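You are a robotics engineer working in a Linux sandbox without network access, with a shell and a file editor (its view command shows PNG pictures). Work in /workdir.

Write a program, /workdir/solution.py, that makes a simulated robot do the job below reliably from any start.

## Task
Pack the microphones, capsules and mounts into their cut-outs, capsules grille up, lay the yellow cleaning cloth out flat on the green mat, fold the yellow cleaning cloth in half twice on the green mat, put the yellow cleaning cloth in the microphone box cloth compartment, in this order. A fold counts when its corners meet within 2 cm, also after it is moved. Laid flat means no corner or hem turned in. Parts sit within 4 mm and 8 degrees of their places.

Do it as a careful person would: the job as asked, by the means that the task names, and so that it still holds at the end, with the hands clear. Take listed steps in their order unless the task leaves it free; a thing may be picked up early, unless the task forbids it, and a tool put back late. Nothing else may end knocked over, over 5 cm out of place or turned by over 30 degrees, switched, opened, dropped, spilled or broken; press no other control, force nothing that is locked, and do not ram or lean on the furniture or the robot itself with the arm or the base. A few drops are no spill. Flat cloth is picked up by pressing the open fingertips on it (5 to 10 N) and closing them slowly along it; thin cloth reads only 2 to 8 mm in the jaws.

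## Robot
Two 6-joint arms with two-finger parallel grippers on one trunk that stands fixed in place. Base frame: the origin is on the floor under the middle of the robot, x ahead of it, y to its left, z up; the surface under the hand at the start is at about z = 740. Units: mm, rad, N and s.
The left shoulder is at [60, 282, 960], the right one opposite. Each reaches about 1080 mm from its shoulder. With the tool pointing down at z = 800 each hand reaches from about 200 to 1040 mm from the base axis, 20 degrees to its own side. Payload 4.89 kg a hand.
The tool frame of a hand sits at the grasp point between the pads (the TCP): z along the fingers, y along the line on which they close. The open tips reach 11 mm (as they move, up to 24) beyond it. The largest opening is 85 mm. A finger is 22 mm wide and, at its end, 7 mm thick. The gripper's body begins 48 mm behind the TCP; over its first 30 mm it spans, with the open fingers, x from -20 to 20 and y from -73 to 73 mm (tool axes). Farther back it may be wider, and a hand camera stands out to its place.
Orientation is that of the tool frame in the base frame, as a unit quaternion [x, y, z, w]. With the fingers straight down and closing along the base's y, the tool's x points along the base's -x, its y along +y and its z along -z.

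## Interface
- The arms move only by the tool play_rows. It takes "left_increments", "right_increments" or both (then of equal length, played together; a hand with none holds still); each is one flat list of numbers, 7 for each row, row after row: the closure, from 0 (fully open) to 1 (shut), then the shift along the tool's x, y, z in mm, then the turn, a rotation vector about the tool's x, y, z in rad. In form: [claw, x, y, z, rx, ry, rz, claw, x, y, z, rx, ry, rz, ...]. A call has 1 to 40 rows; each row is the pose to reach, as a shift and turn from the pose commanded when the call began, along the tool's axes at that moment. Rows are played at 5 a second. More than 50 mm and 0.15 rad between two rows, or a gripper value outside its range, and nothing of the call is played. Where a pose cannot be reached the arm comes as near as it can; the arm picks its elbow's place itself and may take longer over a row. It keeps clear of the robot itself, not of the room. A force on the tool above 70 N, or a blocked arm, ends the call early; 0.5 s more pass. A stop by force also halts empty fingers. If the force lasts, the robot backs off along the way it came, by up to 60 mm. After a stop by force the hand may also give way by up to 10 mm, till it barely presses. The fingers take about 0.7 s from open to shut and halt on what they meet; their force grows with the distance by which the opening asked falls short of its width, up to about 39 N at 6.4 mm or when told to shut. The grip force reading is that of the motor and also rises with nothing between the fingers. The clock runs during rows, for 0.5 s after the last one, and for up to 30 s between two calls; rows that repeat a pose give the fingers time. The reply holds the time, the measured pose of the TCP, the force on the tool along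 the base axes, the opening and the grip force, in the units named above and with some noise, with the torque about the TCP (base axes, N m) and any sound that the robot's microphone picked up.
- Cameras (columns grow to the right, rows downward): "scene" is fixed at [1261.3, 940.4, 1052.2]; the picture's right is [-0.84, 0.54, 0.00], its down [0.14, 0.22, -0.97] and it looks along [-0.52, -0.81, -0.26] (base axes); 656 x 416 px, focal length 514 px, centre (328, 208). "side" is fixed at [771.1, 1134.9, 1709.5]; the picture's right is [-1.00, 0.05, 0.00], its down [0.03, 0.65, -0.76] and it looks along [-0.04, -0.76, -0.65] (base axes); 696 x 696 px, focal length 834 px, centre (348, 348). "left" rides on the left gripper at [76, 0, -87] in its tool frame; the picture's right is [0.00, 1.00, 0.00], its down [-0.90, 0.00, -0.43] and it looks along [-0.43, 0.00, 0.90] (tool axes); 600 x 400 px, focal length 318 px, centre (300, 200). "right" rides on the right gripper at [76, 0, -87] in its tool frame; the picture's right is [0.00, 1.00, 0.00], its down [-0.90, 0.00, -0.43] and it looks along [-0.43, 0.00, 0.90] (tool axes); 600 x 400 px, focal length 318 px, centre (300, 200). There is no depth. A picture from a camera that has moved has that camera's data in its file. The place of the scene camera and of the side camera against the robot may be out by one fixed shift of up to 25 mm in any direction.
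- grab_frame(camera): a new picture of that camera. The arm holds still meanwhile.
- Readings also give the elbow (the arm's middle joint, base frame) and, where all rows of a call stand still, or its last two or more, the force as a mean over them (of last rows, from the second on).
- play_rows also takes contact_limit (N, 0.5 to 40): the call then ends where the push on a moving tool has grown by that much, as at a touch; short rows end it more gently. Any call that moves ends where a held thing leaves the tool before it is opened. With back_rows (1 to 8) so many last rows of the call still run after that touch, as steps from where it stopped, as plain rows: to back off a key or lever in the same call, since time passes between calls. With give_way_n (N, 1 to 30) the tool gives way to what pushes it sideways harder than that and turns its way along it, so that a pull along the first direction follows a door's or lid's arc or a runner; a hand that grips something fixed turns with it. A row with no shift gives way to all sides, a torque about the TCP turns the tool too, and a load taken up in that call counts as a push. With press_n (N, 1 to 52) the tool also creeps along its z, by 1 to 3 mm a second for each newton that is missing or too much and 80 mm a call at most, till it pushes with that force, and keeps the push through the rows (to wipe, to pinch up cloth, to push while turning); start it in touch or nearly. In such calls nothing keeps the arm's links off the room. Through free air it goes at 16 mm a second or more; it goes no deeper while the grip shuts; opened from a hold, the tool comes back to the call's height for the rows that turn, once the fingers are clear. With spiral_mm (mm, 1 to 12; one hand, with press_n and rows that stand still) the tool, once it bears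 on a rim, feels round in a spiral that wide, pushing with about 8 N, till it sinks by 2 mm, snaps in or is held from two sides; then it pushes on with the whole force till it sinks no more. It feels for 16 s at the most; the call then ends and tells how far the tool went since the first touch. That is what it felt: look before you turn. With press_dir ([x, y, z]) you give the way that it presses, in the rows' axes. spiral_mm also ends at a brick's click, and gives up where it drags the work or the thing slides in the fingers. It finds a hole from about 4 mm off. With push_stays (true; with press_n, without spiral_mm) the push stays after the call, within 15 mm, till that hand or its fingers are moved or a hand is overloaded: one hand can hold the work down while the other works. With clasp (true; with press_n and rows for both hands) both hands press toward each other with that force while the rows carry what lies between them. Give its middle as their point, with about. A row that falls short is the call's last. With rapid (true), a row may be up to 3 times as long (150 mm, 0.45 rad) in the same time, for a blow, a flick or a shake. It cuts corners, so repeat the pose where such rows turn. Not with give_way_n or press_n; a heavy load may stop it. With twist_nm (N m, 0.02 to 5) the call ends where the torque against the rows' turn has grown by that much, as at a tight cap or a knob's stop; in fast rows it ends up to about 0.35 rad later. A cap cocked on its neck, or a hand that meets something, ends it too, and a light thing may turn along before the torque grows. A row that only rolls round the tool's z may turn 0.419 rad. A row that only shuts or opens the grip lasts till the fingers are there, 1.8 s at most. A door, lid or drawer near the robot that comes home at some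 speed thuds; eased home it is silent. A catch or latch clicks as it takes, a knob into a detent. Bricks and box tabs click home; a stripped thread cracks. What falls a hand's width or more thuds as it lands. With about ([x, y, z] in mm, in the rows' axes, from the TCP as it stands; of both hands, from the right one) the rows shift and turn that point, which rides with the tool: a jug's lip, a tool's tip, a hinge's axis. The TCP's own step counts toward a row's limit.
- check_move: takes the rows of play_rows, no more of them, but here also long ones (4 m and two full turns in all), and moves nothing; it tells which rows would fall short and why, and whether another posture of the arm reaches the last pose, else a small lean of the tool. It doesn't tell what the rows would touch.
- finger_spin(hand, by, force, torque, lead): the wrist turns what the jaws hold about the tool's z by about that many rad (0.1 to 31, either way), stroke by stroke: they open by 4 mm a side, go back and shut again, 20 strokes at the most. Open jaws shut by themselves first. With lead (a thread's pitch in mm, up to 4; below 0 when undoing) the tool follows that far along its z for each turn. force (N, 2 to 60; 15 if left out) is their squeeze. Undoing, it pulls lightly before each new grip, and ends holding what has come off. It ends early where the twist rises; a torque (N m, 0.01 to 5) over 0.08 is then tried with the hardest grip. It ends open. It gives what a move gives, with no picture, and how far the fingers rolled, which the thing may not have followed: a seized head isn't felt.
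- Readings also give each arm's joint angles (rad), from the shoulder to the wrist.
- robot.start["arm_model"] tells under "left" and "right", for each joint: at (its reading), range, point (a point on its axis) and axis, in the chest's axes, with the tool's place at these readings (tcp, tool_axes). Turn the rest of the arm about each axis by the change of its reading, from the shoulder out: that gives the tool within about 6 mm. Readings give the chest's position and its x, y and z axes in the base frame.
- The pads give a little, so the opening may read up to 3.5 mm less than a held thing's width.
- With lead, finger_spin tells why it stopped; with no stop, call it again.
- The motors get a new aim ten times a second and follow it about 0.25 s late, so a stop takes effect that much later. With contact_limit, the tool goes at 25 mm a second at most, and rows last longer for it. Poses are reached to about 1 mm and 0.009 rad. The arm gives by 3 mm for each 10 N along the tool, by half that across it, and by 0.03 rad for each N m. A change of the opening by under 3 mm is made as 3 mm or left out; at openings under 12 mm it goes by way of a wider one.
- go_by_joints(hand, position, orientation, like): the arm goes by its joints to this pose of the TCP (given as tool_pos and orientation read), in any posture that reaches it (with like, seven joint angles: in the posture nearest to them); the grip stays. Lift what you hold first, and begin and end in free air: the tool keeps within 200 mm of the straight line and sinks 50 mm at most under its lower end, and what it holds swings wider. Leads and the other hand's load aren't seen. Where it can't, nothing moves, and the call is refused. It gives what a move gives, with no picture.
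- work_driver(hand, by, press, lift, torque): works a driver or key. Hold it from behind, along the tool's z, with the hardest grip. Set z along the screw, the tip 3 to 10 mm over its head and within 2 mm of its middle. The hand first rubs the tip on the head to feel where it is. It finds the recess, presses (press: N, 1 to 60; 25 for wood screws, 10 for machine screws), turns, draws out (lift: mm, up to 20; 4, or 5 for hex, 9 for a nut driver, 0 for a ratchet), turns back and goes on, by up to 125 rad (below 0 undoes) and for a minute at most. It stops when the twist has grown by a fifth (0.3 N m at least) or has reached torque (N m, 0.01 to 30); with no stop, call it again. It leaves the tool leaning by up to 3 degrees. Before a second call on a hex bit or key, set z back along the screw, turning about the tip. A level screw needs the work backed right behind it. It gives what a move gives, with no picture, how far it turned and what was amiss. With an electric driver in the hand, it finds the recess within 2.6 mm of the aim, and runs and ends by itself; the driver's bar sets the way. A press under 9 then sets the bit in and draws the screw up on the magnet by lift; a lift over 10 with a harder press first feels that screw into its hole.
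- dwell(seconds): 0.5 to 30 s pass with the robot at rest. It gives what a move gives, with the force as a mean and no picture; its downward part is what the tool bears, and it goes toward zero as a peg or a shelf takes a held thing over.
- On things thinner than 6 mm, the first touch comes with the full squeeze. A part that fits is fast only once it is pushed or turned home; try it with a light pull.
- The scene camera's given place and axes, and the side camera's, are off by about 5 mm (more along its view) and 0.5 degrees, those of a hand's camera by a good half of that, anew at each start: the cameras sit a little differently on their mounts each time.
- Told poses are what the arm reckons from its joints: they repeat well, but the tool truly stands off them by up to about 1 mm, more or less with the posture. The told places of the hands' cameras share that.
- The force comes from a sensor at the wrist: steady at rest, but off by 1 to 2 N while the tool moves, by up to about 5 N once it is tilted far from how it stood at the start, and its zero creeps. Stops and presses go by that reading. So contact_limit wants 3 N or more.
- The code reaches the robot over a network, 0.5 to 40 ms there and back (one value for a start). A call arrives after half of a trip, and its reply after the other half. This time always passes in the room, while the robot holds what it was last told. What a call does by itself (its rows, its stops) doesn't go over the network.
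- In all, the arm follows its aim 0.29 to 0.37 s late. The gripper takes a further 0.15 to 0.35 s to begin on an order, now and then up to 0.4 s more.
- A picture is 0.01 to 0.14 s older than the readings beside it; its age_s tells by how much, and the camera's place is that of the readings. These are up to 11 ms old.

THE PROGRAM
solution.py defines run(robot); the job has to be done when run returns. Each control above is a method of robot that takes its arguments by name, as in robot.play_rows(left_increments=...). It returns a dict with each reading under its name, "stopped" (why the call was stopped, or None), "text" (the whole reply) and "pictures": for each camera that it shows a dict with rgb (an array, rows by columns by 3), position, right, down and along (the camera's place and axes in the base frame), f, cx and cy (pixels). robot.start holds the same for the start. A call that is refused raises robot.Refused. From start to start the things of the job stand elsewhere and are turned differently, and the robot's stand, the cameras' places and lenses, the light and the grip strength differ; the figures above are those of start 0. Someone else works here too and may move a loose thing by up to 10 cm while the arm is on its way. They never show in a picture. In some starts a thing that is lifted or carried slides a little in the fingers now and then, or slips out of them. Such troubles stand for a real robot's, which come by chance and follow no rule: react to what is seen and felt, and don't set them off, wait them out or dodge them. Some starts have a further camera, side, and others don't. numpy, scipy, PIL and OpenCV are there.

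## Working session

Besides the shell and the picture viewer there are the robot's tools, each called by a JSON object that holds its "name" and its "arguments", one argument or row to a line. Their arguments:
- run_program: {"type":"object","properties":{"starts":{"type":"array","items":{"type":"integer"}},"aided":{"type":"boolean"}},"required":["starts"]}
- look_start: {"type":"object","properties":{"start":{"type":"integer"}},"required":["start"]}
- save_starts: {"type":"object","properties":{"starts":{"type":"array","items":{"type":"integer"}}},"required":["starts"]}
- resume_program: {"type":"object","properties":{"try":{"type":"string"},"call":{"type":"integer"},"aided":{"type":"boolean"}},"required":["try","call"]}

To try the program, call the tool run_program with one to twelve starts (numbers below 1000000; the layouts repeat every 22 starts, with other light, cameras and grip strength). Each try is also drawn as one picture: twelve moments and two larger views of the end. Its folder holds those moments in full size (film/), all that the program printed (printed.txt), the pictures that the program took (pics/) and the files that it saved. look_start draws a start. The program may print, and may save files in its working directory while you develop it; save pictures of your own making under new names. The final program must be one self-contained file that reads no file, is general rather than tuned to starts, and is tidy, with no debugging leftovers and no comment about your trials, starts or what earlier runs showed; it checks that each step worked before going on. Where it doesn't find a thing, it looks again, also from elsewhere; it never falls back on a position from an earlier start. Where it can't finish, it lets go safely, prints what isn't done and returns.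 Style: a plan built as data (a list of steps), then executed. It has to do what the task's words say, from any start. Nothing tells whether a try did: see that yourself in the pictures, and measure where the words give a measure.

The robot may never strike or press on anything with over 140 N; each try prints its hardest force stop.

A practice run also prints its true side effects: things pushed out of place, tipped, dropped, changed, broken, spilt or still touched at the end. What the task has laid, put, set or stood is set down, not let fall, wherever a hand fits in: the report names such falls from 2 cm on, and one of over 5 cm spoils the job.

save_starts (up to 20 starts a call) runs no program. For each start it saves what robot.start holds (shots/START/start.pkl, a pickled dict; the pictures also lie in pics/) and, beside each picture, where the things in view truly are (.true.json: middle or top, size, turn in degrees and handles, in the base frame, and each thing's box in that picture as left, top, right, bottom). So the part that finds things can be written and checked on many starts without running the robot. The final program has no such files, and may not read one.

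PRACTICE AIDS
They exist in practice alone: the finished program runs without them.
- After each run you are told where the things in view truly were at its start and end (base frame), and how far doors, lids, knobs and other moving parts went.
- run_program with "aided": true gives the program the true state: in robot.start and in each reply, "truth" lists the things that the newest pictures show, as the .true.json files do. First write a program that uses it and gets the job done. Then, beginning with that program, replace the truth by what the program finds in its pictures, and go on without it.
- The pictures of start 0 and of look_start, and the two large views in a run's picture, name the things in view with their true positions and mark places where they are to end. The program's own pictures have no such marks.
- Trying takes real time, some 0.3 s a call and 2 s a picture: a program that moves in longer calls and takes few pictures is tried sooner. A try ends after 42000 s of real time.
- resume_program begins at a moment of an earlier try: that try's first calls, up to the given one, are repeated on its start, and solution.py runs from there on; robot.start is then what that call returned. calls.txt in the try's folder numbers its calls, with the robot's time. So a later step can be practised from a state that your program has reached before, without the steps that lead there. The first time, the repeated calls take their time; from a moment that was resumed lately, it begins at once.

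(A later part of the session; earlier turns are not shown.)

```bash
cd /workdir; cat fin/f_pack.py; cat fin/g_hands.py
```

```text
# ---------------------------------------------------------------- packing

GRIP_HEIGHT = {"microphone": 8.0, "capsule": 13.0, "mount": 15.5}     # fingertips over the part's underside
GRIP_WIDTH = {"microphone": 20.0, "capsule": 21.0, "mount": 12.0}
CARRY = 46.0                      # a carried part's underside over the table
PROBES = [(0, 0), (1, 0), (-1, 0), (0, 1), (0, -1), (1, 1), (-1, -1), (1, -1), (-1, 1), (2, 0), (-2, 0), (0, 2), (0, -2)]


class Packer:
    """Moves the parts into their cut-outs, and the box over the table."""

    def __init__(self, scene):
        self.scene, self.rig, self.arms = scene, scene.rig, scene.arms
        self.home = None

    def cut_out(self, kind, index):
        x, y, yaw = CUT_OUTS[kind][index]
        return np.r_[placed(self.scene.box, [x, y, 0])[:2], self.scene.box[2] + yaw]

    def finger_room(self, part, yaw, others):
        """The gap that is left beside the fingers when they touch the part."""
        box, width = self.scene.box, GRIP_WIDTH[part.kind] / 2 + 7.0
        corners = placed(np.r_[part.pose[:2], yaw], [(x, y, 0) for x in (-11, 0, 11) for y in (-width, width)])
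        gaps = [clearance(corners, other.pose, np.divide(SIZES[other.kind][:2], 2)).min() for other in others]
        if part.level + GRIP_HEIGHT[part.kind] < RIM + 2:
            x, y, _ = within(box, corners).T
            walls = abs(clearance(corners, box, np.add(INNER_HALF, 3))) - 3
            gaps += [walls.min(), np.where(abs(x) < INNER_HALF[0], abs(y - DIVIDER) - 3, np.inf).min()]
        return min(gaps, default=np.inf)

    def plan_grasp(self, part, goal, others):
        """Hand, tool yaw at the part, tool yaw at the goal, and lean. A microphone keeps the way that its head points."""
        if part.kind == "capsule":
            pairs = [(yaw, yaw + more) for yaw in np.radians(np.arange(0, 360, 15)) for more in (0.0, 0.5, -0.5, 1.0, -1.0)]
        else:
            pairs = [(part.pose[2] + first, goal[2] + second) for first in (0, np.pi) for second in (0, np.pi)]
        tips, choices = (at(part.pose, TABLE + 16), at(goal, TABLE + 16)), []
        for (hand, arm), yaws in itertools.product(self.arms.items(), pairs):
            for lean in sorted(np.arange(-0.5, 0.51, 0.05), key=abs):
                if all(arm.reaches(tip + UP * rise, tool_down(yaw, lean), 6.0) for tip, yaw in zip(tips, yaws) for rise in (0, 60)):
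                    rolls = [arm.posture(tip, tool_down(yaw, lean))[1] for tip, yaw in zip(tips, yaws)]
                    cost = (6 * abs(lean) + 0.5 * abs(rolls[1] - rolls[0]) + 0.1 * np.abs(rolls).sum()
                            + 0.8 * (hand not in self.scene.errors) + 0.1 * (hand == "right")
                            + 0.5 * max(0.0, 8.0 - self.finger_room(part, yaws[0], others))
                            + 5.0 * (part.kind == "microphone" and np.cos(yaws[1] - yaws[0]) < 0))
                    choices.append((cost, hand, *yaws, lean))
                    break
        if not choices:
            raise Halt(f"the {part.kind} is out of reach")
        return min(choices)[1:]

    def seated(self, picture, kind, index):
        """Whether the picture shows the part's top just where it is when the part sits in this cut-out."""
        goal = self.cut_out(kind, index)
        pose, share, _ = fit_outline([picture], top_outline(kind, FLOOR), goal, (4, 3, 2))
        marks = {"microphone": [(x, 0) for x in range(-40, 41, 10)], "mount": [(0, 0), (2, 0), (-2, 0)],
                 "capsule": [9.6 * heading(angle)[:2] for angle in np.arange(12) * np.pi / 6]}[kind]
        top = project(picture, placed(pose, [[(*mark, FLOOR + SIZES[kind][2]) for mark in marks]]))
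        foam = project(picture, placed(self.scene.box, [[(x, -103.5, FOAM) for x in range(-100, 101, 10)]]))
        red = picture["rgb"][..., 0].astype(np.float32)
        glow = np.median(sample(red, top)) / np.median(sample(red, foam)[in_sight(picture, foam)])
        log("seated?", kind, index, (pose - goal)[:2], round(share, 2), round(glow, 2))
        ends_blurred = kind == "microphone" and picture["position"][2] > TABLE + 260
        return np.linalg.norm((pose - goal)[:2]) < 2.5 and (share > 0.55 or ends_blurred) and glow > 1.3

    def pack(self, kind, index):
        for attempt in range(8):
            if (kind, index) in self.scene.packed:
                return
            parts = find_parts(self.scene.inspect(attempt), self.scene.box)
            goal = self.cut_out(kind, index)
            taken = [self.cut_out(kind, other) for name, other in self.scene.packed if name == kind]
            loose = [part for part in parts if part.kind == kind
                     and all(np.linalg.norm(part.pose[:2] - pose[:2]) > 8 for pose in taken)]
            if loose:
                part = min(loose, key=lambda part: np.linalg.norm(part.pose[:2] - goal[:2]))
                if self.transfer(part, index, [other for other in parts if other is not part]):
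                    self.scene.packed.add((kind, index))
                    return
        raise Halt(f"the {kind} did not go into its cut-out")

    def check(self):
        """Looks whether all parts still sit in their cut-outs; those that don't count as unpacked again."""
        doubtful = set(self.scene.packed)
        for attempt in range(4):
            picture = self.scene.inspect(attempt)
            doubtful = {place for place in doubtful if not self.seated(picture, *place)}
            if not doubtful:
                return
        self.scene.packed -= doubtful
        raise Halt("a part has left its cut-out")

    def transfer(self, part, index, others):
        """One try at bringing the part into its cut-out; tells whether it sits there."""
        kind, scene, rig = part.kind, self.scene, self.rig
        for _ in range(3):
            hand, yaw, last_yaw, lean = self.plan_grasp(part, self.cut_out(kind, index), others)
            scene.calibrate(hand)
            scene.go(hand, at(part.pose, TABLE + HOVER + part.level - FLOOR), tool_down(yaw, lean))
            picture = scene.picture(hand)
            if not scene.track_box(picture):
                return False
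            if np.linalg.norm(part.pose[:2] - self.cut_out(kind, index)[:2]) < 6 and self.seated(picture, kind, index):
                return True
            near = [seen for seen in find_parts(picture, scene.box)
                    if seen.kind == kind and np.linalg.norm(seen.pose[:2] - part.pose[:2]) < 15]
            if not near:
                return False
            part, twist = near[0], 0.0 if kind == "capsule" else wrap(near[0].pose[2] - part.pose[2], np.pi)
            if abs(twist) < 0.15:
                break
        arm, yaw, last_yaw = self.arms[hand], yaw + twist, last_yaw - scene.box[2]
        opening = GRIP_WIDTH[kind] + np.clip(2 * self.finger_room(part, yaw, others) - 4, 6, 16)
        tip, axes = at(part.pose, TABLE + part.level + GRIP_HEIGHT[kind] + 11 * abs(np.sin(lean))), tool_down(yaw, lean)
        log("grasp", kind, hand, np.degrees([yaw, twist, lean]), opening, within(scene.box, tip))
        if not self.grasp(hand, tip, axes, opening, GRIP_WIDTH[kind]):
            return False
        ahead, grip = heading(yaw) @ (arm.tip - at(part.pose, 0)), arm.tip[2] - TABLE - part.level
        over = at(self.cut_out(kind, index), TABLE + CARRY + grip)
        stopped = rig.move(step=22, hold=2, **{hand: [(at(arm.tip, over[2]),), (over, tool_down(last_yaw + scene.box[2], lean))]})
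        if rig.read(hand, "opening") < GRIP_WIDTH[kind] - 5:
            log("lost it")
            self.let_go(hand, 30.0)
            return False
        if not stopped and scene.track_box(scene.picture(hand)):
            last_yaw += scene.box[2]
            goal = at(self.cut_out(kind, index), TABLE + FLOOR + grip) + ahead * heading(last_yaw)
            if self.insert(hand, goal, tool_down(last_yaw, lean), max(0.0, FOAM - FLOOR + 0.5 - GRIP_HEIGHT[kind])):
                self.let_go(hand, GRIP_WIDTH[kind] + 9)
                scene.go(hand, at(goal, TABLE + HOVER), arm.axes)
                picture = scene.picture(hand)
                return scene.track_box(picture) and self.seated(picture, kind, index)
        log("put back")
        if not rig.move(step=22, **{hand: [(at(arm.tip, over[2]),), (at(tip, over[2]), axes)]}):
            rig.move(step=3, options={"contact_limit": 4}, **{hand: [(tip,)]})
        self.let_go(hand, opening)
        return False

    def grasp(self, hand, tip, axes, opening, width):
        """Comes down from above and shuts the fingers; True if they then hold a thing of this width."""
        rig, arm = self.rig, self.arms[hand]
        must(rig.move(step=8, hold=1, **{hand: [(tip + UP * 29, axes, opening)]}))
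        arm.sync(rig.reply)
        if not rig.move(hold=1, options={"contact_limit": 5}, **{hand: [(tip, axes)]}):
            rig.move(**{hand: [(None, None, 0.0)]})
            arm.sync(rig.reply)
            if abs(rig.read(hand, "opening") - width) < 4:
                return True
        self.let_go(hand, opening)
        return False

    def insert(self, hand, tip, axes, shy):
        """Lowers the held part into its cut-out, feeling round for it; tells whether it went in."""
        arm, depth = self.arms[hand], FOAM - FLOOR
        self.rig.move(step=10, hold=2, options={"contact_limit": 5}, **{hand: [(tip + UP * (depth + 4), axes)]})
        arm.sync(self.rig.reply)
        for x, y in PROBES:
            goal = tip + 0.9 * (x * unit(at(axes[:, 0], 0)) + y * axes[:, 1])
            if x or y:
                self.rig.move(hold=1, **{hand: [(arm.tip + UP * 2.5,), (at(goal, arm.tip[2] + 2.5), axes)]})
            self.rig.move(step=1.2, options={"contact_limit": 3.5}, **{hand: [(at(goal, arm.tip[2] - 0.5), axes), (goal + UP * shy,)]})
            log("probe", x, y, np.array(self.rig.read(hand, "tool_pos")) + TIP * axes[:, 2] - tip, self.rig.read(hand, "ft_torque"))
            if arm.tip[2] - tip[2] < depth - 3.5:
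                return True
        return False

    def let_go(self, hand, opening):
        arm = self.arms[hand]
        self.rig.move(**{hand: [(None, None, opening)]})
        self.rig.move(step=15, **{hand: [(at(arm.tip, max(arm.tip[2], TABLE + 55)),)]})

    # ------------------------------------------------------------ moving the box

    def parking(self):
        """The nearest pose for the box, over bare table, that leaves the mat free and the compartment within reach."""
        scene, bare = self.scene, False
        for y in (-500, -230):
            chart, seen = bare_table(scene.look("right", scene.on_mat(100, y), 520, scene.mat[2] + np.pi / 2), scene.mat, scene.box)
            bare = bare | seen
        solid = ndimage.binary_opening(~bare, np.ones((2, 1))) | ndimage.binary_opening(~bare, np.ones((1, 2)))
        room = np.float32(chart.scale * ndimage.distance_transform_edt(~ndimage.binary_propagation(solid, mask=~bare)))
        rim = np.array(rectangle((0, 0), BOX_HALF, 0, 25, (0, 0), "red"))[:, :3] * [1, 1, 0]
        shifts = np.array([scene.on_mat(x, y) - scene.on_mat(0, 0) for x in range(-300, 451, 15) for y in range(-330, 100, 8)])

        def swept(points, twist, share=1.0):
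            return placed(scene.box + [0, 0, twist], points) + share * shifts[:, None]

        def crowding(rims, margin):
            return 20 * np.maximum(margin - sample(room, chart.cell(rims)), 0).sum(1)

        choices = []
        for twist in np.radians(np.arange(-90, 91, 5)):
            turning = [placed(scene.box + [0, 0, share * twist], rim) for share in (0.25, 0.5, 0.75, 1.0)]
            cost = (np.linalg.norm(shifts, axis=1) + 200 * abs(twist) + crowding(turning, 7).sum()
                    + sum(crowding(swept(rim, twist, share), margin) for share, margin in ((0.33, 9), (0.67, 14), (1.0, 14))))
            x, y, _ = np.moveaxis(within(scene.mat, swept(rim, twist)), 2, 0)
            cost += 10 * np.maximum(np.minimum(y + 238, 250 - x), 0).max(1)
            middle = swept([[0, COMPARTMENT, 0]], twist)[:, 0, :2]
            cost += 3 * sum(np.maximum(np.linalg.norm(middle - arm.base[:2], axis=1) - 820, 0) for arm in self.arms.values())
            choices.append((cost.min(), *shifts[cost.argmin(), :2], twist))
        log("parking", within(scene.mat, at(scene.box + min(choices)[1:], 0))[:2], np.array(min(choices)) * [1, 1, 1, 57.3])
        return scene.box + min(choices)[1:]

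    def slide_box(self, goal, tolerance, turn_first):
        """Slides the box by its divider to this pose; it is turned on the spot, before or after that."""
        scene = self.scene

        def pose(box):
            return placed(box, [0, DIVIDER, FOAM + 2.5 + 11 * abs(np.sin(lean))]), tool_down(box[2] + side, lean)

        for attempt in range(6):
            scene.inspect(attempt)
            goal = np.r_[goal[:2], scene.box[2] + wrap(goal[2] - scene.box[2])]
            log("box miss", np.linalg.norm((goal - scene.box)[:2]), np.degrees(goal[2] - scene.box[2]))
            if np.linalg.norm((goal - scene.box)[:2]) + 150 * abs(goal[2] - scene.box[2]) < tolerance:
                return
            between = np.r_[scene.box[:2], goal[2]] if turn_first else np.r_[goal[:2], scene.box[2]]
            path, choices = np.r_[np.linspace(scene.box, between, 4), np.linspace(between, goal, 4)[1:]], []
            for (hand, arm), side, lean in itertools.product(self.arms.items(), (0, np.pi), np.arange(-0.5, 0.51, 0.05)):
                poses = [pose(box) for box in path]
                rolls = np.array([arm.posture(*each)[1] for each in poses])
                if np.ptp(rolls) < 2.5 and all(arm.reaches(tip + UP * rise, axes, 6) for tip, axes in poses for rise in (0, 55)):
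                    choices.append((6 * abs(lean) + 0.1 * abs(rolls).max() + 0.8 * (hand not in scene.errors), hand, side, lean))
            if not choices:
                break
            _, hand, side, lean = min(choices)
            tip, axes = pose(scene.box)
            scene.go(hand, at(tip, TABLE + HOVER), axes)
            if hand in scene.errors and not scene.track_box(scene.picture(hand)):
                continue
            if self.grasp(hand, *pose(scene.box), 24.0, 4.5):
                self.rig.move(step=12, hold=1, **{hand: [pose(box) for box in path[1:]]})
                scene.box = goal
                self.let_go(hand, 24.0)
        raise Halt("the box does not come to its place")

    def park_box(self):
        self.scene.inspect()
        if self.home is None:
            self.home = self.scene.box
        self.slide_box(self.parking(), 15.0, True)

    def return_box(self):
        if self.home is not None:
            self.slide_box(self.home, 8.0, False)


# ---------------------------------------------------------------- pinching and carrying the cloth

LAYER = 2.0                       # the cloth's thickness
RIGHT_HEM = -194.0                # the mat's y at which the cloth's right side is to lie
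FRONT_EDGE = -220.0               # the mat's x at which the table ends
GATHERED = 8.0                    # the opening down to which the fingers close under a press
FIRM = 12.0                       # the least grip force of fingers that are truly shut

# A pinch. Its closing line points to the outer finger; `lean` is where the fingers should point, and `tilt` lowers the outer one.
Hold = namedtuple("Hold", "spot line width cost lean tilt", defaults=[0.0, np.zeros(3), 0.0])
Grip = namedtuple("Grip", "hold tip axes twist last_axes")


def edge_drop(axes, opening=0.0):
    """How far the lowest edge of the fingers lies under the point between their tips."""
    shortening = 56.7 - np.sqrt(57.0 ** 2 - (opening / 2 - 6.0) ** 2)
    return 11 * abs(axes[2, 0]) + (7 + opening / 2) * abs(axes[2, 1]) - shortening


def tilted(axes, toward, angle):
    """The axes with the hand's body tipped toward this direction."""
    return turn(np.cross(UP, toward) * angle) @ axes


def descent(end, way, length, run_up):
    """Points along which a hanging cloth is drawn down, so that its lower edge is swept back and it lies without slack."""
    return [end - way * back + UP * up for back, up in ((length + run_up, length + 12), (length - 25, length - 38), (30, 24), (0, 0))]


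def arcs(starts, goals, twist):
    """For each hand (point, turn made) on the way to its goal, while the pair turns about its middle."""
    first, last = (np.mean(list(points.values()), 0) for points in (starts, goals))
    shares = np.linspace(0.0, 1.0, 2 + int(abs(twist) / 0.3) * (len(starts) - 1))[:-1]
    return {hand: [((1 - share) * (first + turn(UP * share * twist) @ (starts[hand] - first))
                    + share * (last + turn(UP * (share - 1) * twist) @ (goals[hand] - last)), turn(UP * share * twist))
                   for share in shares] for hand in starts}


class ClothHands:
    """Pinches the cloth, carries it and lets it go, with one hand or both."""

    def __init__(self, scene):
        self.scene, self.rig, self.arms = scene, scene.rig, scene.arms

    def mat_axis(self, quarters=0):
        return heading(self.scene.mat[2] + quarters * np.pi / 2)

    def front(self):
        """The mat's x at which the cloth's near side is to lie."""
        return next((x for x in np.arange(-178, -110, 8.0)
                     if self.arms["left"].reaches(self.scene.on_mat(x + 38, 60), tool_down(0), 40)), -110.0)

    def may_pinch(self, spot):
        box = self.scene.box
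        return (clearance(spot, box, BOX_HALF) > 30 and within(self.scene.mat, spot)[0] > FRONT_EDGE + 30
                or clearance(spot, compartment_of(box), COMPARTMENT_HALF) < -40)

    def run_up(self, ends, way, length):
        """The longest run-up for a descent that the hands can reach."""
        for run_up in (75, 60, 45, 35, 25):
            starts = {hand: descent(end, way, length, run_up)[0] for hand, end in ends.items()}
            if all(self.arms[hand].reaches(start, self.arms[hand].stretched(start, tool_down(0.0))) for hand, start in starts.items()):
                return run_up
        return 15

    def options(self, hand, holds, twist, swing, course, dodges):
        """The ways in which this hand can take the cloth and bring it along, as (cost, grip, poses)."""
        arm = self.arms[hand]
        for hold, side, dodge in itertools.product(holds, (np.pi / 2, -np.pi / 2), dodges):
            yaw, spot = hold.line + side, at(hold.spot, TABLE + level_at(self.scene.box, hold.spot))
            wish = hold.lean @ heading(yaw)
            lean = arm.upright(spot, yaw, wish + dodge)
            if lean is None or not self.may_pinch(spot):
                continue
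            last_lean = arm.upright(course[-1], yaw + twist, wish + dodge, 0.36) or wish + dodge
            axes, last_axes = (tilted(tool_down(yaw + made, leaned), heading(hold.line + made), hold.tilt)
                               for made, leaned in ((0.0, lean), (twist, last_lean)))
            tip = spot + heading(yaw) * np.clip(60 * lean, -8, 8) + UP * edge_drop(axes, hold.width)
            carried = [(point, made @ axes) for point, made in swing] + [(point, last_axes) for point in course]
            poses = [(tip, axes, hold.width), (tip - heading(hold.line) * hold.width / 2, axes, 0.0)]
            poses += [(point, arm.stretched(point, attitude), 0.0) for point, attitude in carried]
            rolls = np.array([arm.posture(*pose[:2])[1] for pose in poses])
            if all(arm.reaches(*pose[:2]) for pose in poses[:1] + poses[2:]) and (len(dodges) == 1 or abs(np.diff(rolls)).max() < 2.0):
                strain = abs(np.hypot(*poses[-1][1][2, :2]) - np.hypot(wish, hold.tilt))
                cost = hold.cost + 1.5 * abs(lean - wish) + strain + 0.05 * abs(rolls).max() + 0.2 * np.ptp(rolls)
                yield cost, Grip(hold, tip, axes, twist, last_axes), poses

    def plan(self, holds, twist, courses):
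        """The best grips out of each hand's holds with which the cloth can be turned so far and follow the courses; or None."""
        swings = arcs({hand: own[0].spot + UP * 90 for hand, own in holds.items()}, {hand: own[0] for hand, own in courses.items()}, twist)
        dodges = (0.0,) if len(holds) == 1 else (0.0, 0.16, -0.16, 0.32, -0.32)
        options = [list(self.options(hand, own, twist, swings[hand], courses[hand], dodges)) for hand, own in holds.items()]
        for choice in sorted(itertools.product(*options), key=lambda choice: sum(option[0] for option in choice))[:400]:
            grips, poses = ({hand: option[index] for hand, option in zip(holds, choice)} for index in (1, 2))
            if len(holds) == 1 or (self.rig.gap({hand: own[:2] for hand, own in poses.items()}) > 4 and self.rig.gap(poses) > 4
                                   and self.rig.gap(self.rig.rows(self.approach(grips, 1), 45.0)) > 4):
                return grips
        return None

    def approach(self, grips, layers):
        """The ways of the open fingertips to just over the cloth."""
        ways = {}
        for hand, grip in grips.items():
            now, tip = self.arms[hand].tip, grip.tip + UP * max(LAYER * layers + 1 - grip.hold.tilt * grip.hold.width, 3.0)
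            ways[hand] = [(at(now, max(now[2], TABLE + 60)),), (tip + UP * 70, grip.axes, grip.hold.width)]
            ways[hand] += [(tip + UP * rise,) for rise in (28, 9, 0)]
        return ways

    def holds(self, hand, least=0.25):
        return self.arms[hand].opening == 0 and self.rig.read(hand, "opening") > least and self.rig.read(hand, "grip_force") > 1.5

    def shut(self, hands):
        """Shuts the fingers in a move of its own; those that halt without force are eased and shut again."""
        for attempt in range(3):
            if attempt:
                self.rig.move(**{hand: [(None, None, max(GATHERED, self.rig.read(hand, "opening") + 4))] for hand in hands})
            self.rig.move(**{hand: [(None, None, 0.0)] for hand in hands})
            hands = [hand for hand in hands if self.rig.read(hand, "grip_force") < FIRM]
            if not hands:
                return

    def pinch(self, grips, layers=1, slide=1.0, least=0.25):
        """Presses the open fingertips on the cloth and shuts them; with `slide` the inner finger keeps its place."""
        rig, missing = self.rig, grips
        for attempt in range(3):
            if rig.move(**self.approach(missing, layers)):
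                break
            rows = {}
            for hand, (hold, _, axes, *_) in missing.items():
                out = axes[:, 1] * np.sign(axes[:, 1] @ heading(hold.line))
                closing = list(np.linspace(hold.width, GATHERED, 6)) + [GATHERED]
                rows[hand] = [(self.arms[hand].tip - slide * out * (hold.width - opening) / 2, axes, opening)
                              for opening in [hold.width] * 4 + closing]
            rig.play(rows, press_n=8 + attempt)
            self.shut(missing)
            rig.move(step=8, hold=1, **{hand: [(self.arms[hand].tip + UP * 14,)] for hand in missing})
            log("PINCH", attempt, layers, {hand: (rig.read(hand, "opening"), rig.read(hand, "grip_force"), round(57 * np.hypot(*grips[hand].axes[2, :2]))) for hand in missing})
            for hand in missing:
                self.arms[hand].sync(rig.reply)
            missing = {hand: grip._replace(hold=grip.hold._replace(width=grip.hold.width + 4),
                                           tip=grip.tip - 4 * slide * heading(grip.hold.line))
                       for hand, grip in missing.items() if not self.holds(hand, least)}
            if not missing:
                return True
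            rig.move(**{hand: [(None, None, 36.0)] for hand in missing})
        self.set_down()
        return False

    def low(self, hand, point, axes, opening=0.0):
        """The pose in which the lowest edge of the fingers is as high as this point."""
        axes = self.arms[hand].stretched(point, axes)
        return point + UP * edge_drop(axes, opening), axes, opening

    def follow(self, ways, step):
        """Moves the pinched cloth along the ways; if it is lost, sets down what is left."""
        stopped = self.rig.move(step=step, hold=1, **ways)
        if stopped or not all(map(self.holds, ways)):
            log("LOST", stopped, [self.rig.read(hand, "opening") for hand in ways])
            self.set_down()
            return False
        return True

    def hoist(self, grips, goals, height, step):
        """Lifts the cloth straight up to this height and swings it to the goals."""
        twist = next(iter(grips.values())).twist
        swings = arcs({hand: at(self.arms[hand].tip, TABLE + height) for hand in grips}, goals, twist)
        return self.follow({hand: [(point, made @ grip.axes) for point, made in swings[hand]] + [(goals[hand], grip.last_axes)]
                            for hand, grip in grips.items()}, step)

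    def carry(self, grips, courses, step):
        return self.follow({hand: [self.low(hand, point, grips[hand].last_axes) for point in course]
                            for hand, course in courses.items()}, step)

    def sweep(self, grips, ends, length):
        """Lets go, and brushes the pinched ridge down and outward with the inner finger."""
        ways = {}
        for hand, grip in grips.items():
            out = heading(grip.hold.line + grip.twist)
            ways[hand] = [self.low(hand, ends[hand] + out * share * length, grip.last_axes, 16.0)
                          for share in (0, 0, 0, 0, 0.15, 0.3, 0.5, 0.75, 1)]
            ways[hand] += [(ways[hand][-1][0] + UP * rise,) for rise in (10, 35, 75)]
        if self.rig.move(**ways):
            self.set_down()

    def unpinch(self, grips):
        """Opens under a light press, the inner finger at rest, so that the outer one draws the pinched ridge flat."""
        rows = {}
        for hand, grip in grips.items():
            arm, out, wide = self.arms[hand], heading(grip.hold.line + grip.twist), grip.hold.width + 24
            rows[hand] = [(arm.tip + out * opening / 2 + UP * (edge_drop(arm.axes, opening) - edge_drop(arm.axes)), arm.axes, opening)
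                          for opening in [0, 0, 0, 6, 12, 12, *np.arange(18, wide, 6), wide, wide]]
        self.rig.play(rows, press_n=4)
        self.rig.move(step=20, **{hand: [(self.arms[hand].tip + UP * 10,), (self.arms[hand].tip + UP * 70,)] for hand in grips})

    def set_down(self):
        """Lets go and lifts the hands clear; a cloth that hangs from one of them is first drawn down on the mat."""
        scene, rig = self.scene, self.rig
        holder = next((hand for hand, arm in self.arms.items() if self.holds(hand) and (
            arm.tip[2] > TABLE + 60 or within(scene.mat, arm.tip)[0] < FRONT_EDGE + 50)), None)
        free = [hand for hand in HANDS if hand != holder]
        rig.move(**{hand: [(None, None, max(self.arms[hand].opening, 30.0))] for hand in free})
        rig.move(**{hand: [(at(self.arms[hand].tip, max(self.arms[hand].tip[2], TABLE + 90)),)] for hand in free})
        if holder:
            arm, other = self.arms[holder], self.arms[other_than(holder)]
            rig.move(**{other.name: [(other.tip + 80 * unit(at(other.tip - arm.tip, 0)),), scene.rest_pose(other.name)]})
            end = scene.on_mat(self.front() + 60, RIGHT_HEM + 45, LAYER + 4)
            course = [self.low(holder, point, arm.axes) for point in descent(end, -self.mat_axis(), 280, 20)]
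            rig.move(step=35, **{holder: [(at(arm.tip, TABLE + 380),)] + course})
            rig.move(**{holder: [(None, None, 30.0)]})
            rig.move(**{holder: [(arm.tip + UP * 70,)]})
            scene.cloth = scene.on_mat(0, -120)
```

```bash
cd /workdir; cat fin/h_flatten.py; cat fin/i_fold.py; cat fin/j_plan.py; cat fin/dev.py; cat wall.py
```

```text
# ---------------------------------------------------------------- laying the cloth flat

PINCH_WIDTH = 32.0
MOST_SPREADS = 60                 # over the whole job


def holds_at(corner, wish):
    """Pinches with both fingertips on this tip of the outline; best is a closing line turned by `wish` from its middle."""
    half, holds = np.clip(corner.angle / 2, 0.55, 0.95), []
    normals = np.array([heading(angle_of(corner.out) + sign * (np.pi / 2 - half)) for sign in (1, -1)])
    for swing in np.radians([-45, -22, 0, 22, 45]):
        line = angle_of(corner.out) + swing
        insets = (PINCH_WIDTH / 2 + 7) * abs(normals @ heading(line)) + 11 * abs(normals @ heading(line + np.pi / 2)) + 3
        spot = corner.point[:2] - np.linalg.solve(normals[:, :2], insets)
        holds.append(Hold(at(spot, TABLE), line, PINCH_WIDTH, 0.6 * abs(swing - wish)))
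    return sorted(holds, key=lambda hold: hold.cost)


def inset(corner, hold, twist):
    """From the tip to the finger that stays, when both are turned so far."""
    return turn(UP * twist) @ at(hold.spot - hold.width / 2 * heading(hold.line) - corner.point, 0)


class Flattener(ClothHands):
    """Hangs the cloth from two corners and draws it down on the mat, again and again till it lies flat."""

    def __init__(self, scene):
        super().__init__(scene)
        self.random = np.random.default_rng(0)
        self.areas = []           # the share of the cloth that lay open, before each move
        self.laid = []            # where the held tips were let go, and how sure it was that they are corners
        self.trail = None         # the way in which the cloth trailed behind the hands
        self.turned = True        # whether the last move turned the cloth

    def flatten(self):
        while len(self.areas) < MOST_SPREADS:
            outline = self.scene.see_cloth()
            if self.lies_flat(outline):
                self.laid, self.trail = [], None
                return
            self.areas.append(area_of(outline) / SIDE ** 2)
            moves = self.finishing_moves(outline) + self.opening_moves(outline)
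            self.laid, self.trail = [], None
            if not any(move() for _, move in sorted(moves, key=lambda entry: -entry[0])[:40]):
                self.fetch(outline)
        raise Halt("the cloth does not come to lie flat")

    def lies_flat(self, outline):
        """Whether the outline is the full square with all its corners, on the mat and placed for folding."""
        if area_of(outline) < 0.99 * SIDE ** 2:
            return False
        square = quadrangle(outline, self.scene.mat)
        points = within(self.scene.mat, [corner.point for corner in square])[:, :2]
        return (all(SIDE - 9 < corner.lengths[0] < SIDE + 20 and abs(corner.angle - np.pi / 2) < 0.09 and corner.gap < 9.5 for corner in square)
                and (abs(points) < np.add(MAT_HALF, 6)).all() and abs(points[:2, 1] - RIGHT_HEM).max() < 28)

    def finishing_moves(self, outline):
        """For a cloth that is nearly open: spreads by one of its sides that comb out the worse corners, as (worth, move)."""
        if self.areas[-1] < 0.85:
            return []
        square = quadrangle(outline, self.scene.mat)
        near_right, far_right, far_left, near_left = (
            corner._replace(point=corner.point - max(corner.gap - 5, 0) * corner.out) for corner in square)
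        flaws = [max(corner.gap - 8, 0) for corner in square]
        keep = self.turned and flaws[0] >= flaws[2] + 0.3 * flaws[1]
        flip = len(self.areas) % 6 == 0 and min(self.areas[-5:]) > 0.85
        sides = [(7 + 4 * keep, far_left, far_right, 1), (9, far_right, near_right, 1), (8, near_right, far_right, -1),
                 (6 + 6 * flip, near_left, near_right, 1)]
        return [(worth, partial(self.spread, left, right, sense)) for worth, left, right, sense in sides
                if abs(np.linalg.norm(left.point - right.point) - SIDE) < 60]

    def sureness(self, corner, outline):
        """From 0 to 1: how sure it is that this tip is a corner: by its looks, now or when it was taken, or as it hung lowest."""
        signs = [trueness(corner)] + [0.7 * was for point, was in self.laid if np.linalg.norm((point - corner.point)[:2]) < 30]
        if self.trail is not None and corner.angle < 2.6:
            signs.append(0.45 * np.exp(-(((outline - corner.point) @ self.trail).max() / 50) ** 2))
        return max(signs)

    def opening_moves(self, outline):
        """Draws by one tip and spreads by two, as (worth, move); worth most are sure corners with a straight hem between them."""
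        corners, moves = corners_of(outline), []
        stuck = len(self.areas) % 4 == 0 and max(self.areas[-4:]) < 0.6
        for corner in corners:
            sure = self.sureness(corner, outline)
            moves.append((sure - 0.3 + 2 * stuck + 0.2 * self.random.random(), partial(self.draw, corner)))
            ahead = np.roll(outline, -np.linalg.norm(outline - corner.point, axis=1).argmin(), 0)
            for sense, path in ((-1, ahead[::-1]), (1, ahead)):
                for other in corners * (sense < 0) + [edge_point(path, 200.0, sense)]:
                    chord = other.point - corner.point
                    edge = path[:np.linalg.norm(path - other.point, axis=1).argmin() + 1]
                    length, inward = np.linalg.norm(chord), sense * np.cross(UP, unit(chord))
                    if not 130 < length < SIDE + 20 or np.mean((outline - corner.point) @ inward > 0) < 0.6:
                        continue
                    straight = np.exp(-(abs((edge - corner.point) @ inward).max() / 14) ** 2)
                    again = sum(np.linalg.norm((point - tip.point)[:2]) < 50 for point, _ in self.laid for tip in (corner, other)) > 1
                    worth = (sure + self.sureness(other, outline) + 0.3 * length / SIDE - 1.5 * again + 0.2 * self.random.random()
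                             + 0.4 * straight * (length / SIDE + (length > SIDE - 30)))
                    first, second = (corner, other)[::sense]
                    moves += [(worth, partial(self.spread, first, second, -1)), (worth + 0.05, partial(self.spread, second, first, 1))]
        return moves

    def fetch(self, outline):
        """Takes the cloth wherever a hand can, and draws it down on the mat."""
        inner = np.float32(outline[::4, :2])
        spots = [at(spot, TABLE) for spot in itertools.product(*map(np.arange, inner.min(0), inner.max(0), (12, 12)))
                 if cv2.pointPolygonTest(inner, tuple(map(float, spot)), True) > 16]
        for hand, arm in self.arms.items():
            for spot in sorted(spots, key=lambda spot: np.linalg.norm(spot - arm.base) + 40 * self.random.random()):
                over = {hand: [spot + UP * 120]}
                grips = self.plan({hand: [Hold(spot, arm.bearing(spot) + np.pi / 2, 44.0)]}, 0.0, over)
                if grips:
                    log("FETCH", hand, within(self.scene.mat, spot)[:2])
                    if self.pinch(grips, 2, 0.0) and self.carry(grips, over, 25.0):
                        self.set_down()
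                    return
        raise Halt("the cloth is out of reach")

    def draw(self, corner):
        """Draws the cloth out by this tip to the mat's right side, where both hands reach it; False if it can't be taken."""
        scene = self.scene
        goal, way = scene.on_mat(self.front() + 230, RIGHT_HEM - 12, LAYER + 1), heading(scene.mat[2] - 1.25)
        along = at(goal - corner.point, 0)
        dragged = np.linalg.norm(along) > 80 and unit(along) @ corner.out > 0.2 and unit(along) @ way > 0.4
        holds, twist = holds_at(corner, 0.0), wrap(angle_of(way) - angle_of(corner.out))

        def courses(hold):
            end = goal + inset(corner, hold, twist)
            if dragged:
                return {"left": [hold.spot + 0.25 * (end - hold.spot) + UP * 45, end - way * 30 + UP * 24, end]}
            return {"left": [at((hold.spot + scene.on_mat(-60, 0)) / 2, TABLE + 390)] + descent(end, way, 340, 25)}

        grips = self.plan({"left": holds}, twist, courses(holds[0]))
        if grips is None:
            return False
        log("DRAW", within(scene.mat, corner.point)[:2].round().tolist(), round(trueness(corner), 2), dragged)
        if self.pinch(grips) and self.carry(grips, courses(grips["left"].hold), 35.0):
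            self.unpinch(grips)
            scene.cloth, self.laid, self.trail = (goal + scene.on_mat(-60, 150)) / 2, [(goal, trueness(corner))], -way
        self.turned = True
        return True

    def spread(self, left, right, sense):
        """Hangs the cloth from these two tips, stretches it and draws it down flat; False if the hands can't take them.

        With sense -1 it is drawn toward the robot, with +1 away from it, over the table's edge, which combs it out.
        """
        scene, corners = self.scene, {"left": left, "right": right}
        way, aside, front = sense * self.mat_axis(), self.mat_axis(1), self.front()
        twist = wrap(angle_of(aside) - angle_of(left.point - right.point))

        def courses(holds, span):
            insets = {hand: inset(corners[hand], holds[hand], twist) for hand in HANDS}
            back = {hand: np.clip(-way @ insets[hand], 10, 45) for hand in HANDS}
            y = RIGHT_HEM + np.clip(aside @ insets["right"], 25, 45)
            ends = {hand: scene.on_mat(front + SIDE / 2 + sense * (SIDE / 2 - back[hand]), y + span * (hand == "left"), LAYER + 1)
                    for hand in HANDS}
            length = SIDE - np.mean(list(back.values()))
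            if sense > 0 and front < FRONT_EDGE + 70:
                edge = front + length - FRONT_EDGE
                combing = [(edge - 120, length + 65), (edge + 40, length + 65), (edge + 40, 150), (edge - 25, 40), (30, 24), (0, 0)]
                return {hand: [end - way * short + UP * up for short, up in combing] for hand, end in ends.items()}
            run_up = self.run_up(ends, way, length)
            return {hand: [end - way * 200 + UP * (length + 65)] + descent(end, way, length, run_up) for hand, end in ends.items()}

        holds = {"left": holds_at(left, sense * np.pi / 4), "right": holds_at(right, -sense * np.pi / 4)}
        span = np.clip(np.linalg.norm(left.point - right.point) - 90, 120, SIDE - 105)
        grips = self.plan(holds, twist, courses({hand: own[0] for hand, own in holds.items()}, span))
        if grips is None:
            return False
        log("SPREAD", sense, round(np.degrees(twist)), [(within(scene.mat, c.point)[:2].round().tolist(), round(trueness(c), 2), round(np.degrees(wrap(grips[h].hold.line - angle_of(c.out))))) for h, c in corners.items()])
        holds, self.turned = {hand: grip.hold for hand, grip in grips.items()}, abs(twist) > 0.6
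        if not (self.pinch(grips) and self.hoist(grips, {hand: own[0] for hand, own in courses(holds, span).items()}, 100.0, 35.0)):
            return True
        self.rig.move(step=4, options={"contact_limit": 3}, left=[(courses(holds, SIDE - 45)["left"][0],)])
        for arm in self.arms.values():
            arm.sync(self.rig.reply)
        taut = courses(holds, aside @ (self.arms["left"].tip - self.arms["right"].tip) - 4)
        log("WIDTH", round(aside @ (self.arms["left"].tip - self.arms["right"].tip)), [self.rig.read(hand, "opening") for hand in HANDS])
        if not all(map(self.holds, HANDS)):
            self.set_down()
        elif self.carry(grips, {hand: own[1:] for hand, own in taut.items()}, 30.0):
            self.unpinch(grips)
            self.laid = [(taut[hand][-1] - inset(corners[hand], holds[hand], twist), trueness(corners[hand])) for hand in HANDS]
            scene.cloth, self.trail = scene.on_mat(front + SIDE / 2, RIGHT_HEM + SIDE / 2), -way
        return True


# ---------------------------------------------------------------- folding and stowing

ONE_FOLD, TWO_FOLDS = 1.2, 2.15   # the least opening of fingers that hold a ridge of one layer, and of two
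HALF = 150.0                      # the width of the halved cloth, with its rounded crease


class Folder(ClothHands):
    """Folds the cloth by pinching up its middle line, so that both halves hang down together, and laying it on its side."""

    corners = None            # of the cloth as it was last measured

    def measured(self, length, width, height, level):
        """The cloth's corners, near right first, once it is seen to have this size along and across the mat."""
        square = quadrangle(self.scene.see_cloth(height, level, np.pi / 2 * (length > width + 50)), self.scene.mat)
        excess = np.array([corner.lengths[0] for corner in square]) - [length, width, length, width]
        log("MEASURED", excess, [round(corner.gap, 1) for corner in square])
        if excess.max() > 14 or excess.min() < -14 or max(corner.gap for corner in square) > 16:
            raise Halt("the cloth's sides and corners do not meet as they should")
        return [corner.point for corner in square]

    def drape(self, right, left, hold, insets, middle, way, length, run_up=None):
        """Grips near both ends of a line on the cloth, and the courses that lay this line down round the middle, leading this way."""
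        along, start = unit(left - right), (left + right) / 2
        line = angle_of(along) + np.pi / 2
        twist = wrap(angle_of(way) - line)
        inward = {"left": -along, "right": along}
        spots = {"left": left - along * insets[0], "right": right + along * insets[1]}

        def courses(tips):
            ends = {hand: middle + turn(UP * twist) @ at(tip - start - 1.5 * inward[hand], 0) for hand, tip in tips.items()}
            return {hand: descent(end, way, length, run_up or self.run_up(ends, way, length)) for hand, end in ends.items()}

        holds = {hand: [hold._replace(spot=spot, line=line, lean=inward[hand] * hold.lean)] for hand, spot in spots.items()}
        grips = self.plan(holds, twist, courses(spots))
        log("DRAPE", grips is not None, round(np.degrees(twist)))
        return grips, grips and courses({hand: grip.tip for hand, grip in grips.items()})

    def halving(self, corners, hold, insets, middle, way, layers):
        """The drape that brings the cloth's near side to its far side."""
        near_right, far_right, far_left, near_left = corners
        length = np.linalg.norm(far_right + far_left - near_right - near_left) / 4 - 19 - layers
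        middle = middle + UP * (2 * layers * LAYER + 0.7)
        grips, courses = self.drape((near_right + far_right) / 2, (near_left + far_left) / 2, hold, insets, middle, way, length)
        if grips is None:
            raise Halt("the hands can't reach the line of the fold")
        self.scene.cloth = middle - 60 * way
        return grips, courses

    def hang(self, grips, courses, spare):
        """Lifts the pinched cloth till it hangs free, and brings it to over the start of the courses."""
        goals = {hand: course[0] + UP * spare for hand, course in courses.items()}
        return self.hoist(grips, goals, goals["left"][2] - TABLE, 28.0)

    def fold_once(self):
        scene = self.scene
        corners = [corner.point for corner in quadrangle(scene.last_outline, scene.mat)]
        middle = scene.on_mat(max(self.front() + 150, -20), RIGHT_HEM + 11)
        grips, courses = self.halving(corners, Hold(None, None, 40.0, lean=0.0), (17.0, 17.0), middle, self.mat_axis(-1), 1)
        if not (self.pinch(grips, 1, 0.0, ONE_FOLD) and self.hang(grips, courses, 15) and self.carry(grips, courses, 25.0)):
            raise Halt("the hands lost the cloth")
        self.sweep(grips, {hand: course[-1] for hand, course in courses.items()}, 36.0)
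        self.corners = self.measured(2 * HALF, HALF, 360.0, 2.5)

    def fold_again(self):
        way, middle = -self.mat_axis(), self.scene.on_mat(-70, RIGHT_HEM + 72)
        grips, courses = self.halving(self.corners, Hold(None, None, 44.0, lean=0.16), (10.0, 10.0), middle, way, 2)
        if not (self.pinch_strip(grips) and self.hang(grips, courses, 15) and self.lay_on_side(grips, courses, way)):
            raise Halt("the hands lost a layer of the cloth")
        self.corners = self.measured(HALF, HALF, 300.0, 5.0)

    def pinch_strip(self, grips):
        """Takes both layers of the halved cloth at both ends of its middle line.

        At the crease the right hand's pinch brings up both; at the open side a pinch would take the top one alone.
        So the right hand raises the two layers as a tent, and the left one takes that by its faces.
        """
        rig, width = self.rig, grips["left"].hold.width
        if not rig.move(**self.approach(grips, 2)):
            for stage in ([1.0] * 5, [1.0, 0.86, 0.73], [0.73, 0.59, 0.45], [0.45, 0.32, 0.18, 0.18]):
                openings = {"left": 24 + (width - 24) * np.array(stage), "right": width * np.array(stage)}
                rig.play({hand: [(self.arms[hand].tip, grip.axes, opening) for opening in openings[hand]]
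                          for hand, grip in grips.items()}, press_n=7, push_stays=True)
            rig.move(left=[(None, None, 24.0)], right=[(None, None, 0.0)])
            if rig.read("right", "grip_force") < FIRM:
                self.shut(["right"])
            left, right = (self.arms[hand].tip for hand in HANDS)
            rig.move(step=8, left=[(left + UP * 7,), (left + UP * 18, None, width)], right=[(right + UP * 7,), (right + UP * 40,)])
            if self.holds("right", ONE_FOLD) and self.take_by_faces("left", width):
                return self.follow({hand: [(at(self.arms[hand].tip, TABLE + 85),)] for hand in HANDS}, 20.0)
        log("STRIP failed", [(rig.read(hand, "opening"), rig.read(hand, "grip_force")) for hand in HANDS])
        self.set_down()
        return False

    def take_by_faces(self, hand, width):
        """Shuts the open fingers on a standing ridge of two layers: lower if they miss one, higher if it braces itself."""
        arm = self.arms[hand]
        for _ in range(3):
            closing = np.linspace(width, GATHERED, 6)[1:]
            self.rig.move(**{hand: [(arm.tip + UP * 0.3 * count, None, opening) for count, opening in enumerate(closing)]})
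            self.shut([hand])
            held = self.rig.read(hand, "opening")
            log("FACES", held, self.rig.read(hand, "grip_force"), "right", self.rig.read("right", "opening"))
            if TWO_FOLDS < held < 5.0:
                return True
            self.rig.move(**{hand: [(None, None, width)]})
            self.rig.move(**{hand: [(arm.tip + UP * (3.0 if held > 5.0 else -6.0),)]})
        return False

    def lay_on_side(self, grips, courses, way):
        """Draws the hanging cloth down while the hands tip over with it, so that its layers are not bent and shifted."""
        tips = {"left": 0.85, "right": 0.6}
        ways = {hand: [self.low(hand, point + UP * spare, tilted(grips[hand].last_axes, way, share * tips[hand]))
                       for point, share, spare in zip(course, (0.0, 0.6, 1.0, 1.0), (0, 0, 0, 5))] for hand, course in courses.items()}
        if not self.follow(ways, 25.0):
            return False
        log("LAID", [self.rig.read(hand, "opening") for hand in HANDS])
        clear = {hand: arm.tip - 24 * arm.axes[:, 2] for hand, arm in self.arms.items()}
        self.rig.move(step=8, **{hand: [(None, None, 16.0), (point,), (point + UP * 30,)] for hand, point in clear.items()})
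        self.rig.move(**{hand: [(point + UP * 90, grips[hand].last_axes)] for hand, point in clear.items()})
        return True

    def stow(self):
        """Takes the folded cloth by its second crease, one finger on it and one before it, and draws it into the compartment."""
        scene, bite, hold = self.scene, 24.0, Hold(None, None, 40.0, lean=0.16, tilt=0.15)
        scene.inspect()
        near_right, far_right, far_left, near_left = self.measured(HALF, HALF, 300.0, 5.0)
        length = np.linalg.norm(far_right + far_left - near_right - near_left) / 2 - bite
        out = np.cross(UP, unit(near_left - near_right))
        right, left = (corner - out * (bite - hold.width / 2) for corner in (near_right, near_left))
        ways = [heading(scene.box[2] + quarter * np.pi / 2) for quarter in range(4)]
        costs = [abs(wrap(angle_of(way) - angle_of(out) - 0.7)) + more for way, more in zip(ways, (0.0, 0.9, 0.0, 0.6))]
        for way in np.array(ways)[np.argsort(costs)]:
            middle = placed(scene.box, [0, COMPARTMENT, FLOOR + 4 * LAYER + 0.7]) + way * (length - bite) / 2
            grips, courses = self.drape(right, left, hold, (15.0, 15.0), middle, way, length + 2, 85)
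            if grips:
                break
        else:
            raise Halt("the hands can't bring the cloth to the box")
        if not (self.pinch(grips, 4, 1.0, TWO_FOLDS) and self.hang(grips, courses, 45) and self.carry(grips, courses, 25.0)):
            raise Halt("the hands lost a layer of the cloth")
        self.sweep(grips, {hand: course[-1] for hand, course in courses.items()}, 30.0)
        scene.cloth = middle
        self.check_stowed()

    def check_stowed(self):
        """Looks whether the cloth lies within the compartment and is still as small as it was folded."""
        for attempt in range(3):
            picture = self.scene.inspect(attempt)
            compartment = compartment_of(self.scene.box)
            outline, whole = yellow_area(picture, compartment, height=FLOOR + 5)
            if outline is not None and whole:
                size = cv2.minAreaRect(np.float32(outline[:, :2]))[1]
                log("STOWED", np.array(size), round(clearance(outline, compartment, COMPARTMENT_HALF).max(), 1))
                if clearance(outline, compartment, COMPARTMENT_HALF).max() < 4 and max(size) < HALF + 22:
                    return
        raise Halt("the cloth does not lie folded in its compartment")


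# ---------------------------------------------------------------- the plan

MOST_FAILURES = 14
Step = namedtuple("Step", "name action back_to", defaults=[None])       # after a failure, work goes on at `back_to` or here


def make_plan(scene, packer, flattener, folder):
    packing = [Step(f"pack {kind} {number}", partial(packer.pack, kind, index))
               for kind in ("microphone", "capsule", "mount") for number, index in ((1, 1), (2, 0))]
    flatten = "lay the cloth out flat"
    return [
        Step("find the box", scene.locate_box),
        *packing,
        Step("check the packed parts", packer.check, packing[0].name),
        Step("find the mat", scene.locate_mat),
        Step("slide the box off the mat", packer.park_box),
        Step(flatten, flattener.flatten),
        Step("fold the cloth in half", folder.fold_once, flatten),
        Step("fold it in half again", folder.fold_again, flatten),
        Step("put it in its compartment", folder.stow, flatten),
    ]


def execute(plan, failures, recover):
    """Does the steps in their order, going back where one fails; returns those that are left undone."""
    names, index = [step.name for step in plan], 0
    for _ in range(MOST_FAILURES):
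        try:
            while index < len(plan):
                log("STEP", plan[index].name)
                plan[index].action()
                index += 1
            break
        except failures as reason:
            print(f"{names[index]}: {reason}")
            log("FAILED", names[index], reason)
            index = names.index(plan[index].back_to or names[index])
            recover()
    return names[index:]


def run(robot):
    scene = Scene(robot)
    packer, flattener, folder = Packer(scene), Flattener(scene), Folder(scene)

    def let_go():
        if scene.mat is None:
            for hand in HANDS:
                packer.let_go(hand, max(scene.arms[hand].opening, 36.0))
        else:
            folder.set_down()

    tidying = [Step("slide the box back", packer.return_box),
               Step("clear the hands", lambda: scene.go("left", *scene.rest_pose("left")))]
    undone = [name for plan in (make_plan(scene, packer, flattener, folder), tidying)
              for name in execute(plan, (Halt, robot.Refused), let_go)]
    print("Not done: " + "; ".join(undone) if undone else "All steps are done.")


import pickle, time, traceback
np.set_printoptions(precision=1, suppress=True, linewidth=200, legacy='1.25')
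_LOG = open("log.txt", "w")
def log(*a):
    print(*a, file=_LOG, flush=True)
class DevRobot:
    def __init__(s, robot):
        s.r = robot; s.start = dict(robot.start); s.start.setdefault('arm_model', {'left': {'point': [[60, 420, 0]]}, 'right': {'point': [[60, -420, 0]]}}); s.Refused = robot.Refused; s.n = 0; s.truth = robot.start.get("truth"); s.t = 0; s.last = robot.start; s.calls = 0
    def __getattr__(s, name):
        f = getattr(s.r, name)
        def g(**kw):
            r = f(**kw); s.calls += 1
            if r.get("truth"): s.truth = r["truth"]
            if "time" in r:
                s.t = r["time"]; s.last = r
                hs = [h for h in HANDS if h + "_increments" in kw]
                log(f"  #{s.calls} t={s.t} n={max([len(kw[h+'_increments'])//7 for h in hs] or [0])}", *[f"{h[0]} {r[h+'_tool_pos']} F{r[h+'_force']} o{r[h+'_opening']} g{r[h+'_grip_force']}" for h in hs], *([r["stopped"][:150]] if r["stopped"] else []), *[f"{k}: {v}" for k, v in r.items() if "sound" in k or "short" in k or "heard" in k])
            if name == "grab_frame":
                s.n += 1
                p = r["pictures"][kw["camera"]]
                d = {k: v for k, v in p.items() if k != "rgb"}
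                d.update(png=cv2.imencode(".png", p["rgb"])[1], truth=r.get("truth"), reading={k: v for k, v in s.last.items() if k not in ("pictures", "text", "truth")}, call=s.calls)
                pickle.dump(d, open(f"p{s.n:03d}_{kw['camera']}.pkl", "wb"))
                c = s.thing("yellow cleaning cloth")
                log(f"  #{s.calls} pic p{s.n:03d} {kw['camera']}", *([np.array(c[0]["own_corners"]).astype(int).tolist(), c[0]["lies_open"], c[0]["top_z"]] if c and r.get("truth") else []))
            return r
        return g
    def thing(s, name):
        return [x for x in (s.truth or []) if x["name"] == name]
WALL = [1e9]
def truth(scene):
    T=scene.rig.robot.thing('yellow cleaning cloth')
    return (within(scene.mat,np.array(T[0]['own_corners'],float)),T[0]['lies_open'],T[0]['top_z']-740) if T else (np.zeros((4,3)),0,0)
def stage(scene,name,outline=None):
    c,o,z=truth(scene)
    d=dict(name=name,pic=scene.rig.robot.n,t=scene.rig.robot.t,true=c.round().tolist(),open=o,top=z,spread=float(np.linalg.norm(c[:,None,:2]-c[:,:2],axis=2).max().round()),spread3=float(np.linalg.norm(c[:,None]-c,axis=2).max().round()))
    if outline is not None:
        q=quadrangle(outline,scene.mat); d.update(area=round(area_of(outline)/292**2,3),quad=[within(scene.mat,k.point)[:2].round().tolist() for k in q],gaps=[round(k.gap,1) for k in q])
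    log('STAGE',d)
_see=Scene.see_cloth
def see(scene,height=540.,*a):
    if height>500 and scene.rig.robot.t>WALL[0]: raise KeyboardInterrupt
    o=_see(scene,height,*a); stage(scene,{540:'look',360:'fold1',300:'fold2'}[int(height)],o); return o
Scene.see_cloth=see
_cs=Folder.check_stowed
def cs(f):
    try: _cs(f)
    finally: stage(f.scene,'stowed')
Folder.check_stowed=cs
_run=run
def main(robot): _run(robot)
def run(robot):
    try: main(DevRobot(robot))
    except KeyboardInterrupt: print('out of time')
    except Exception as e: log(traceback.format_exc()); print('EXC',repr(e)[:100])
WALL[0]=900
```

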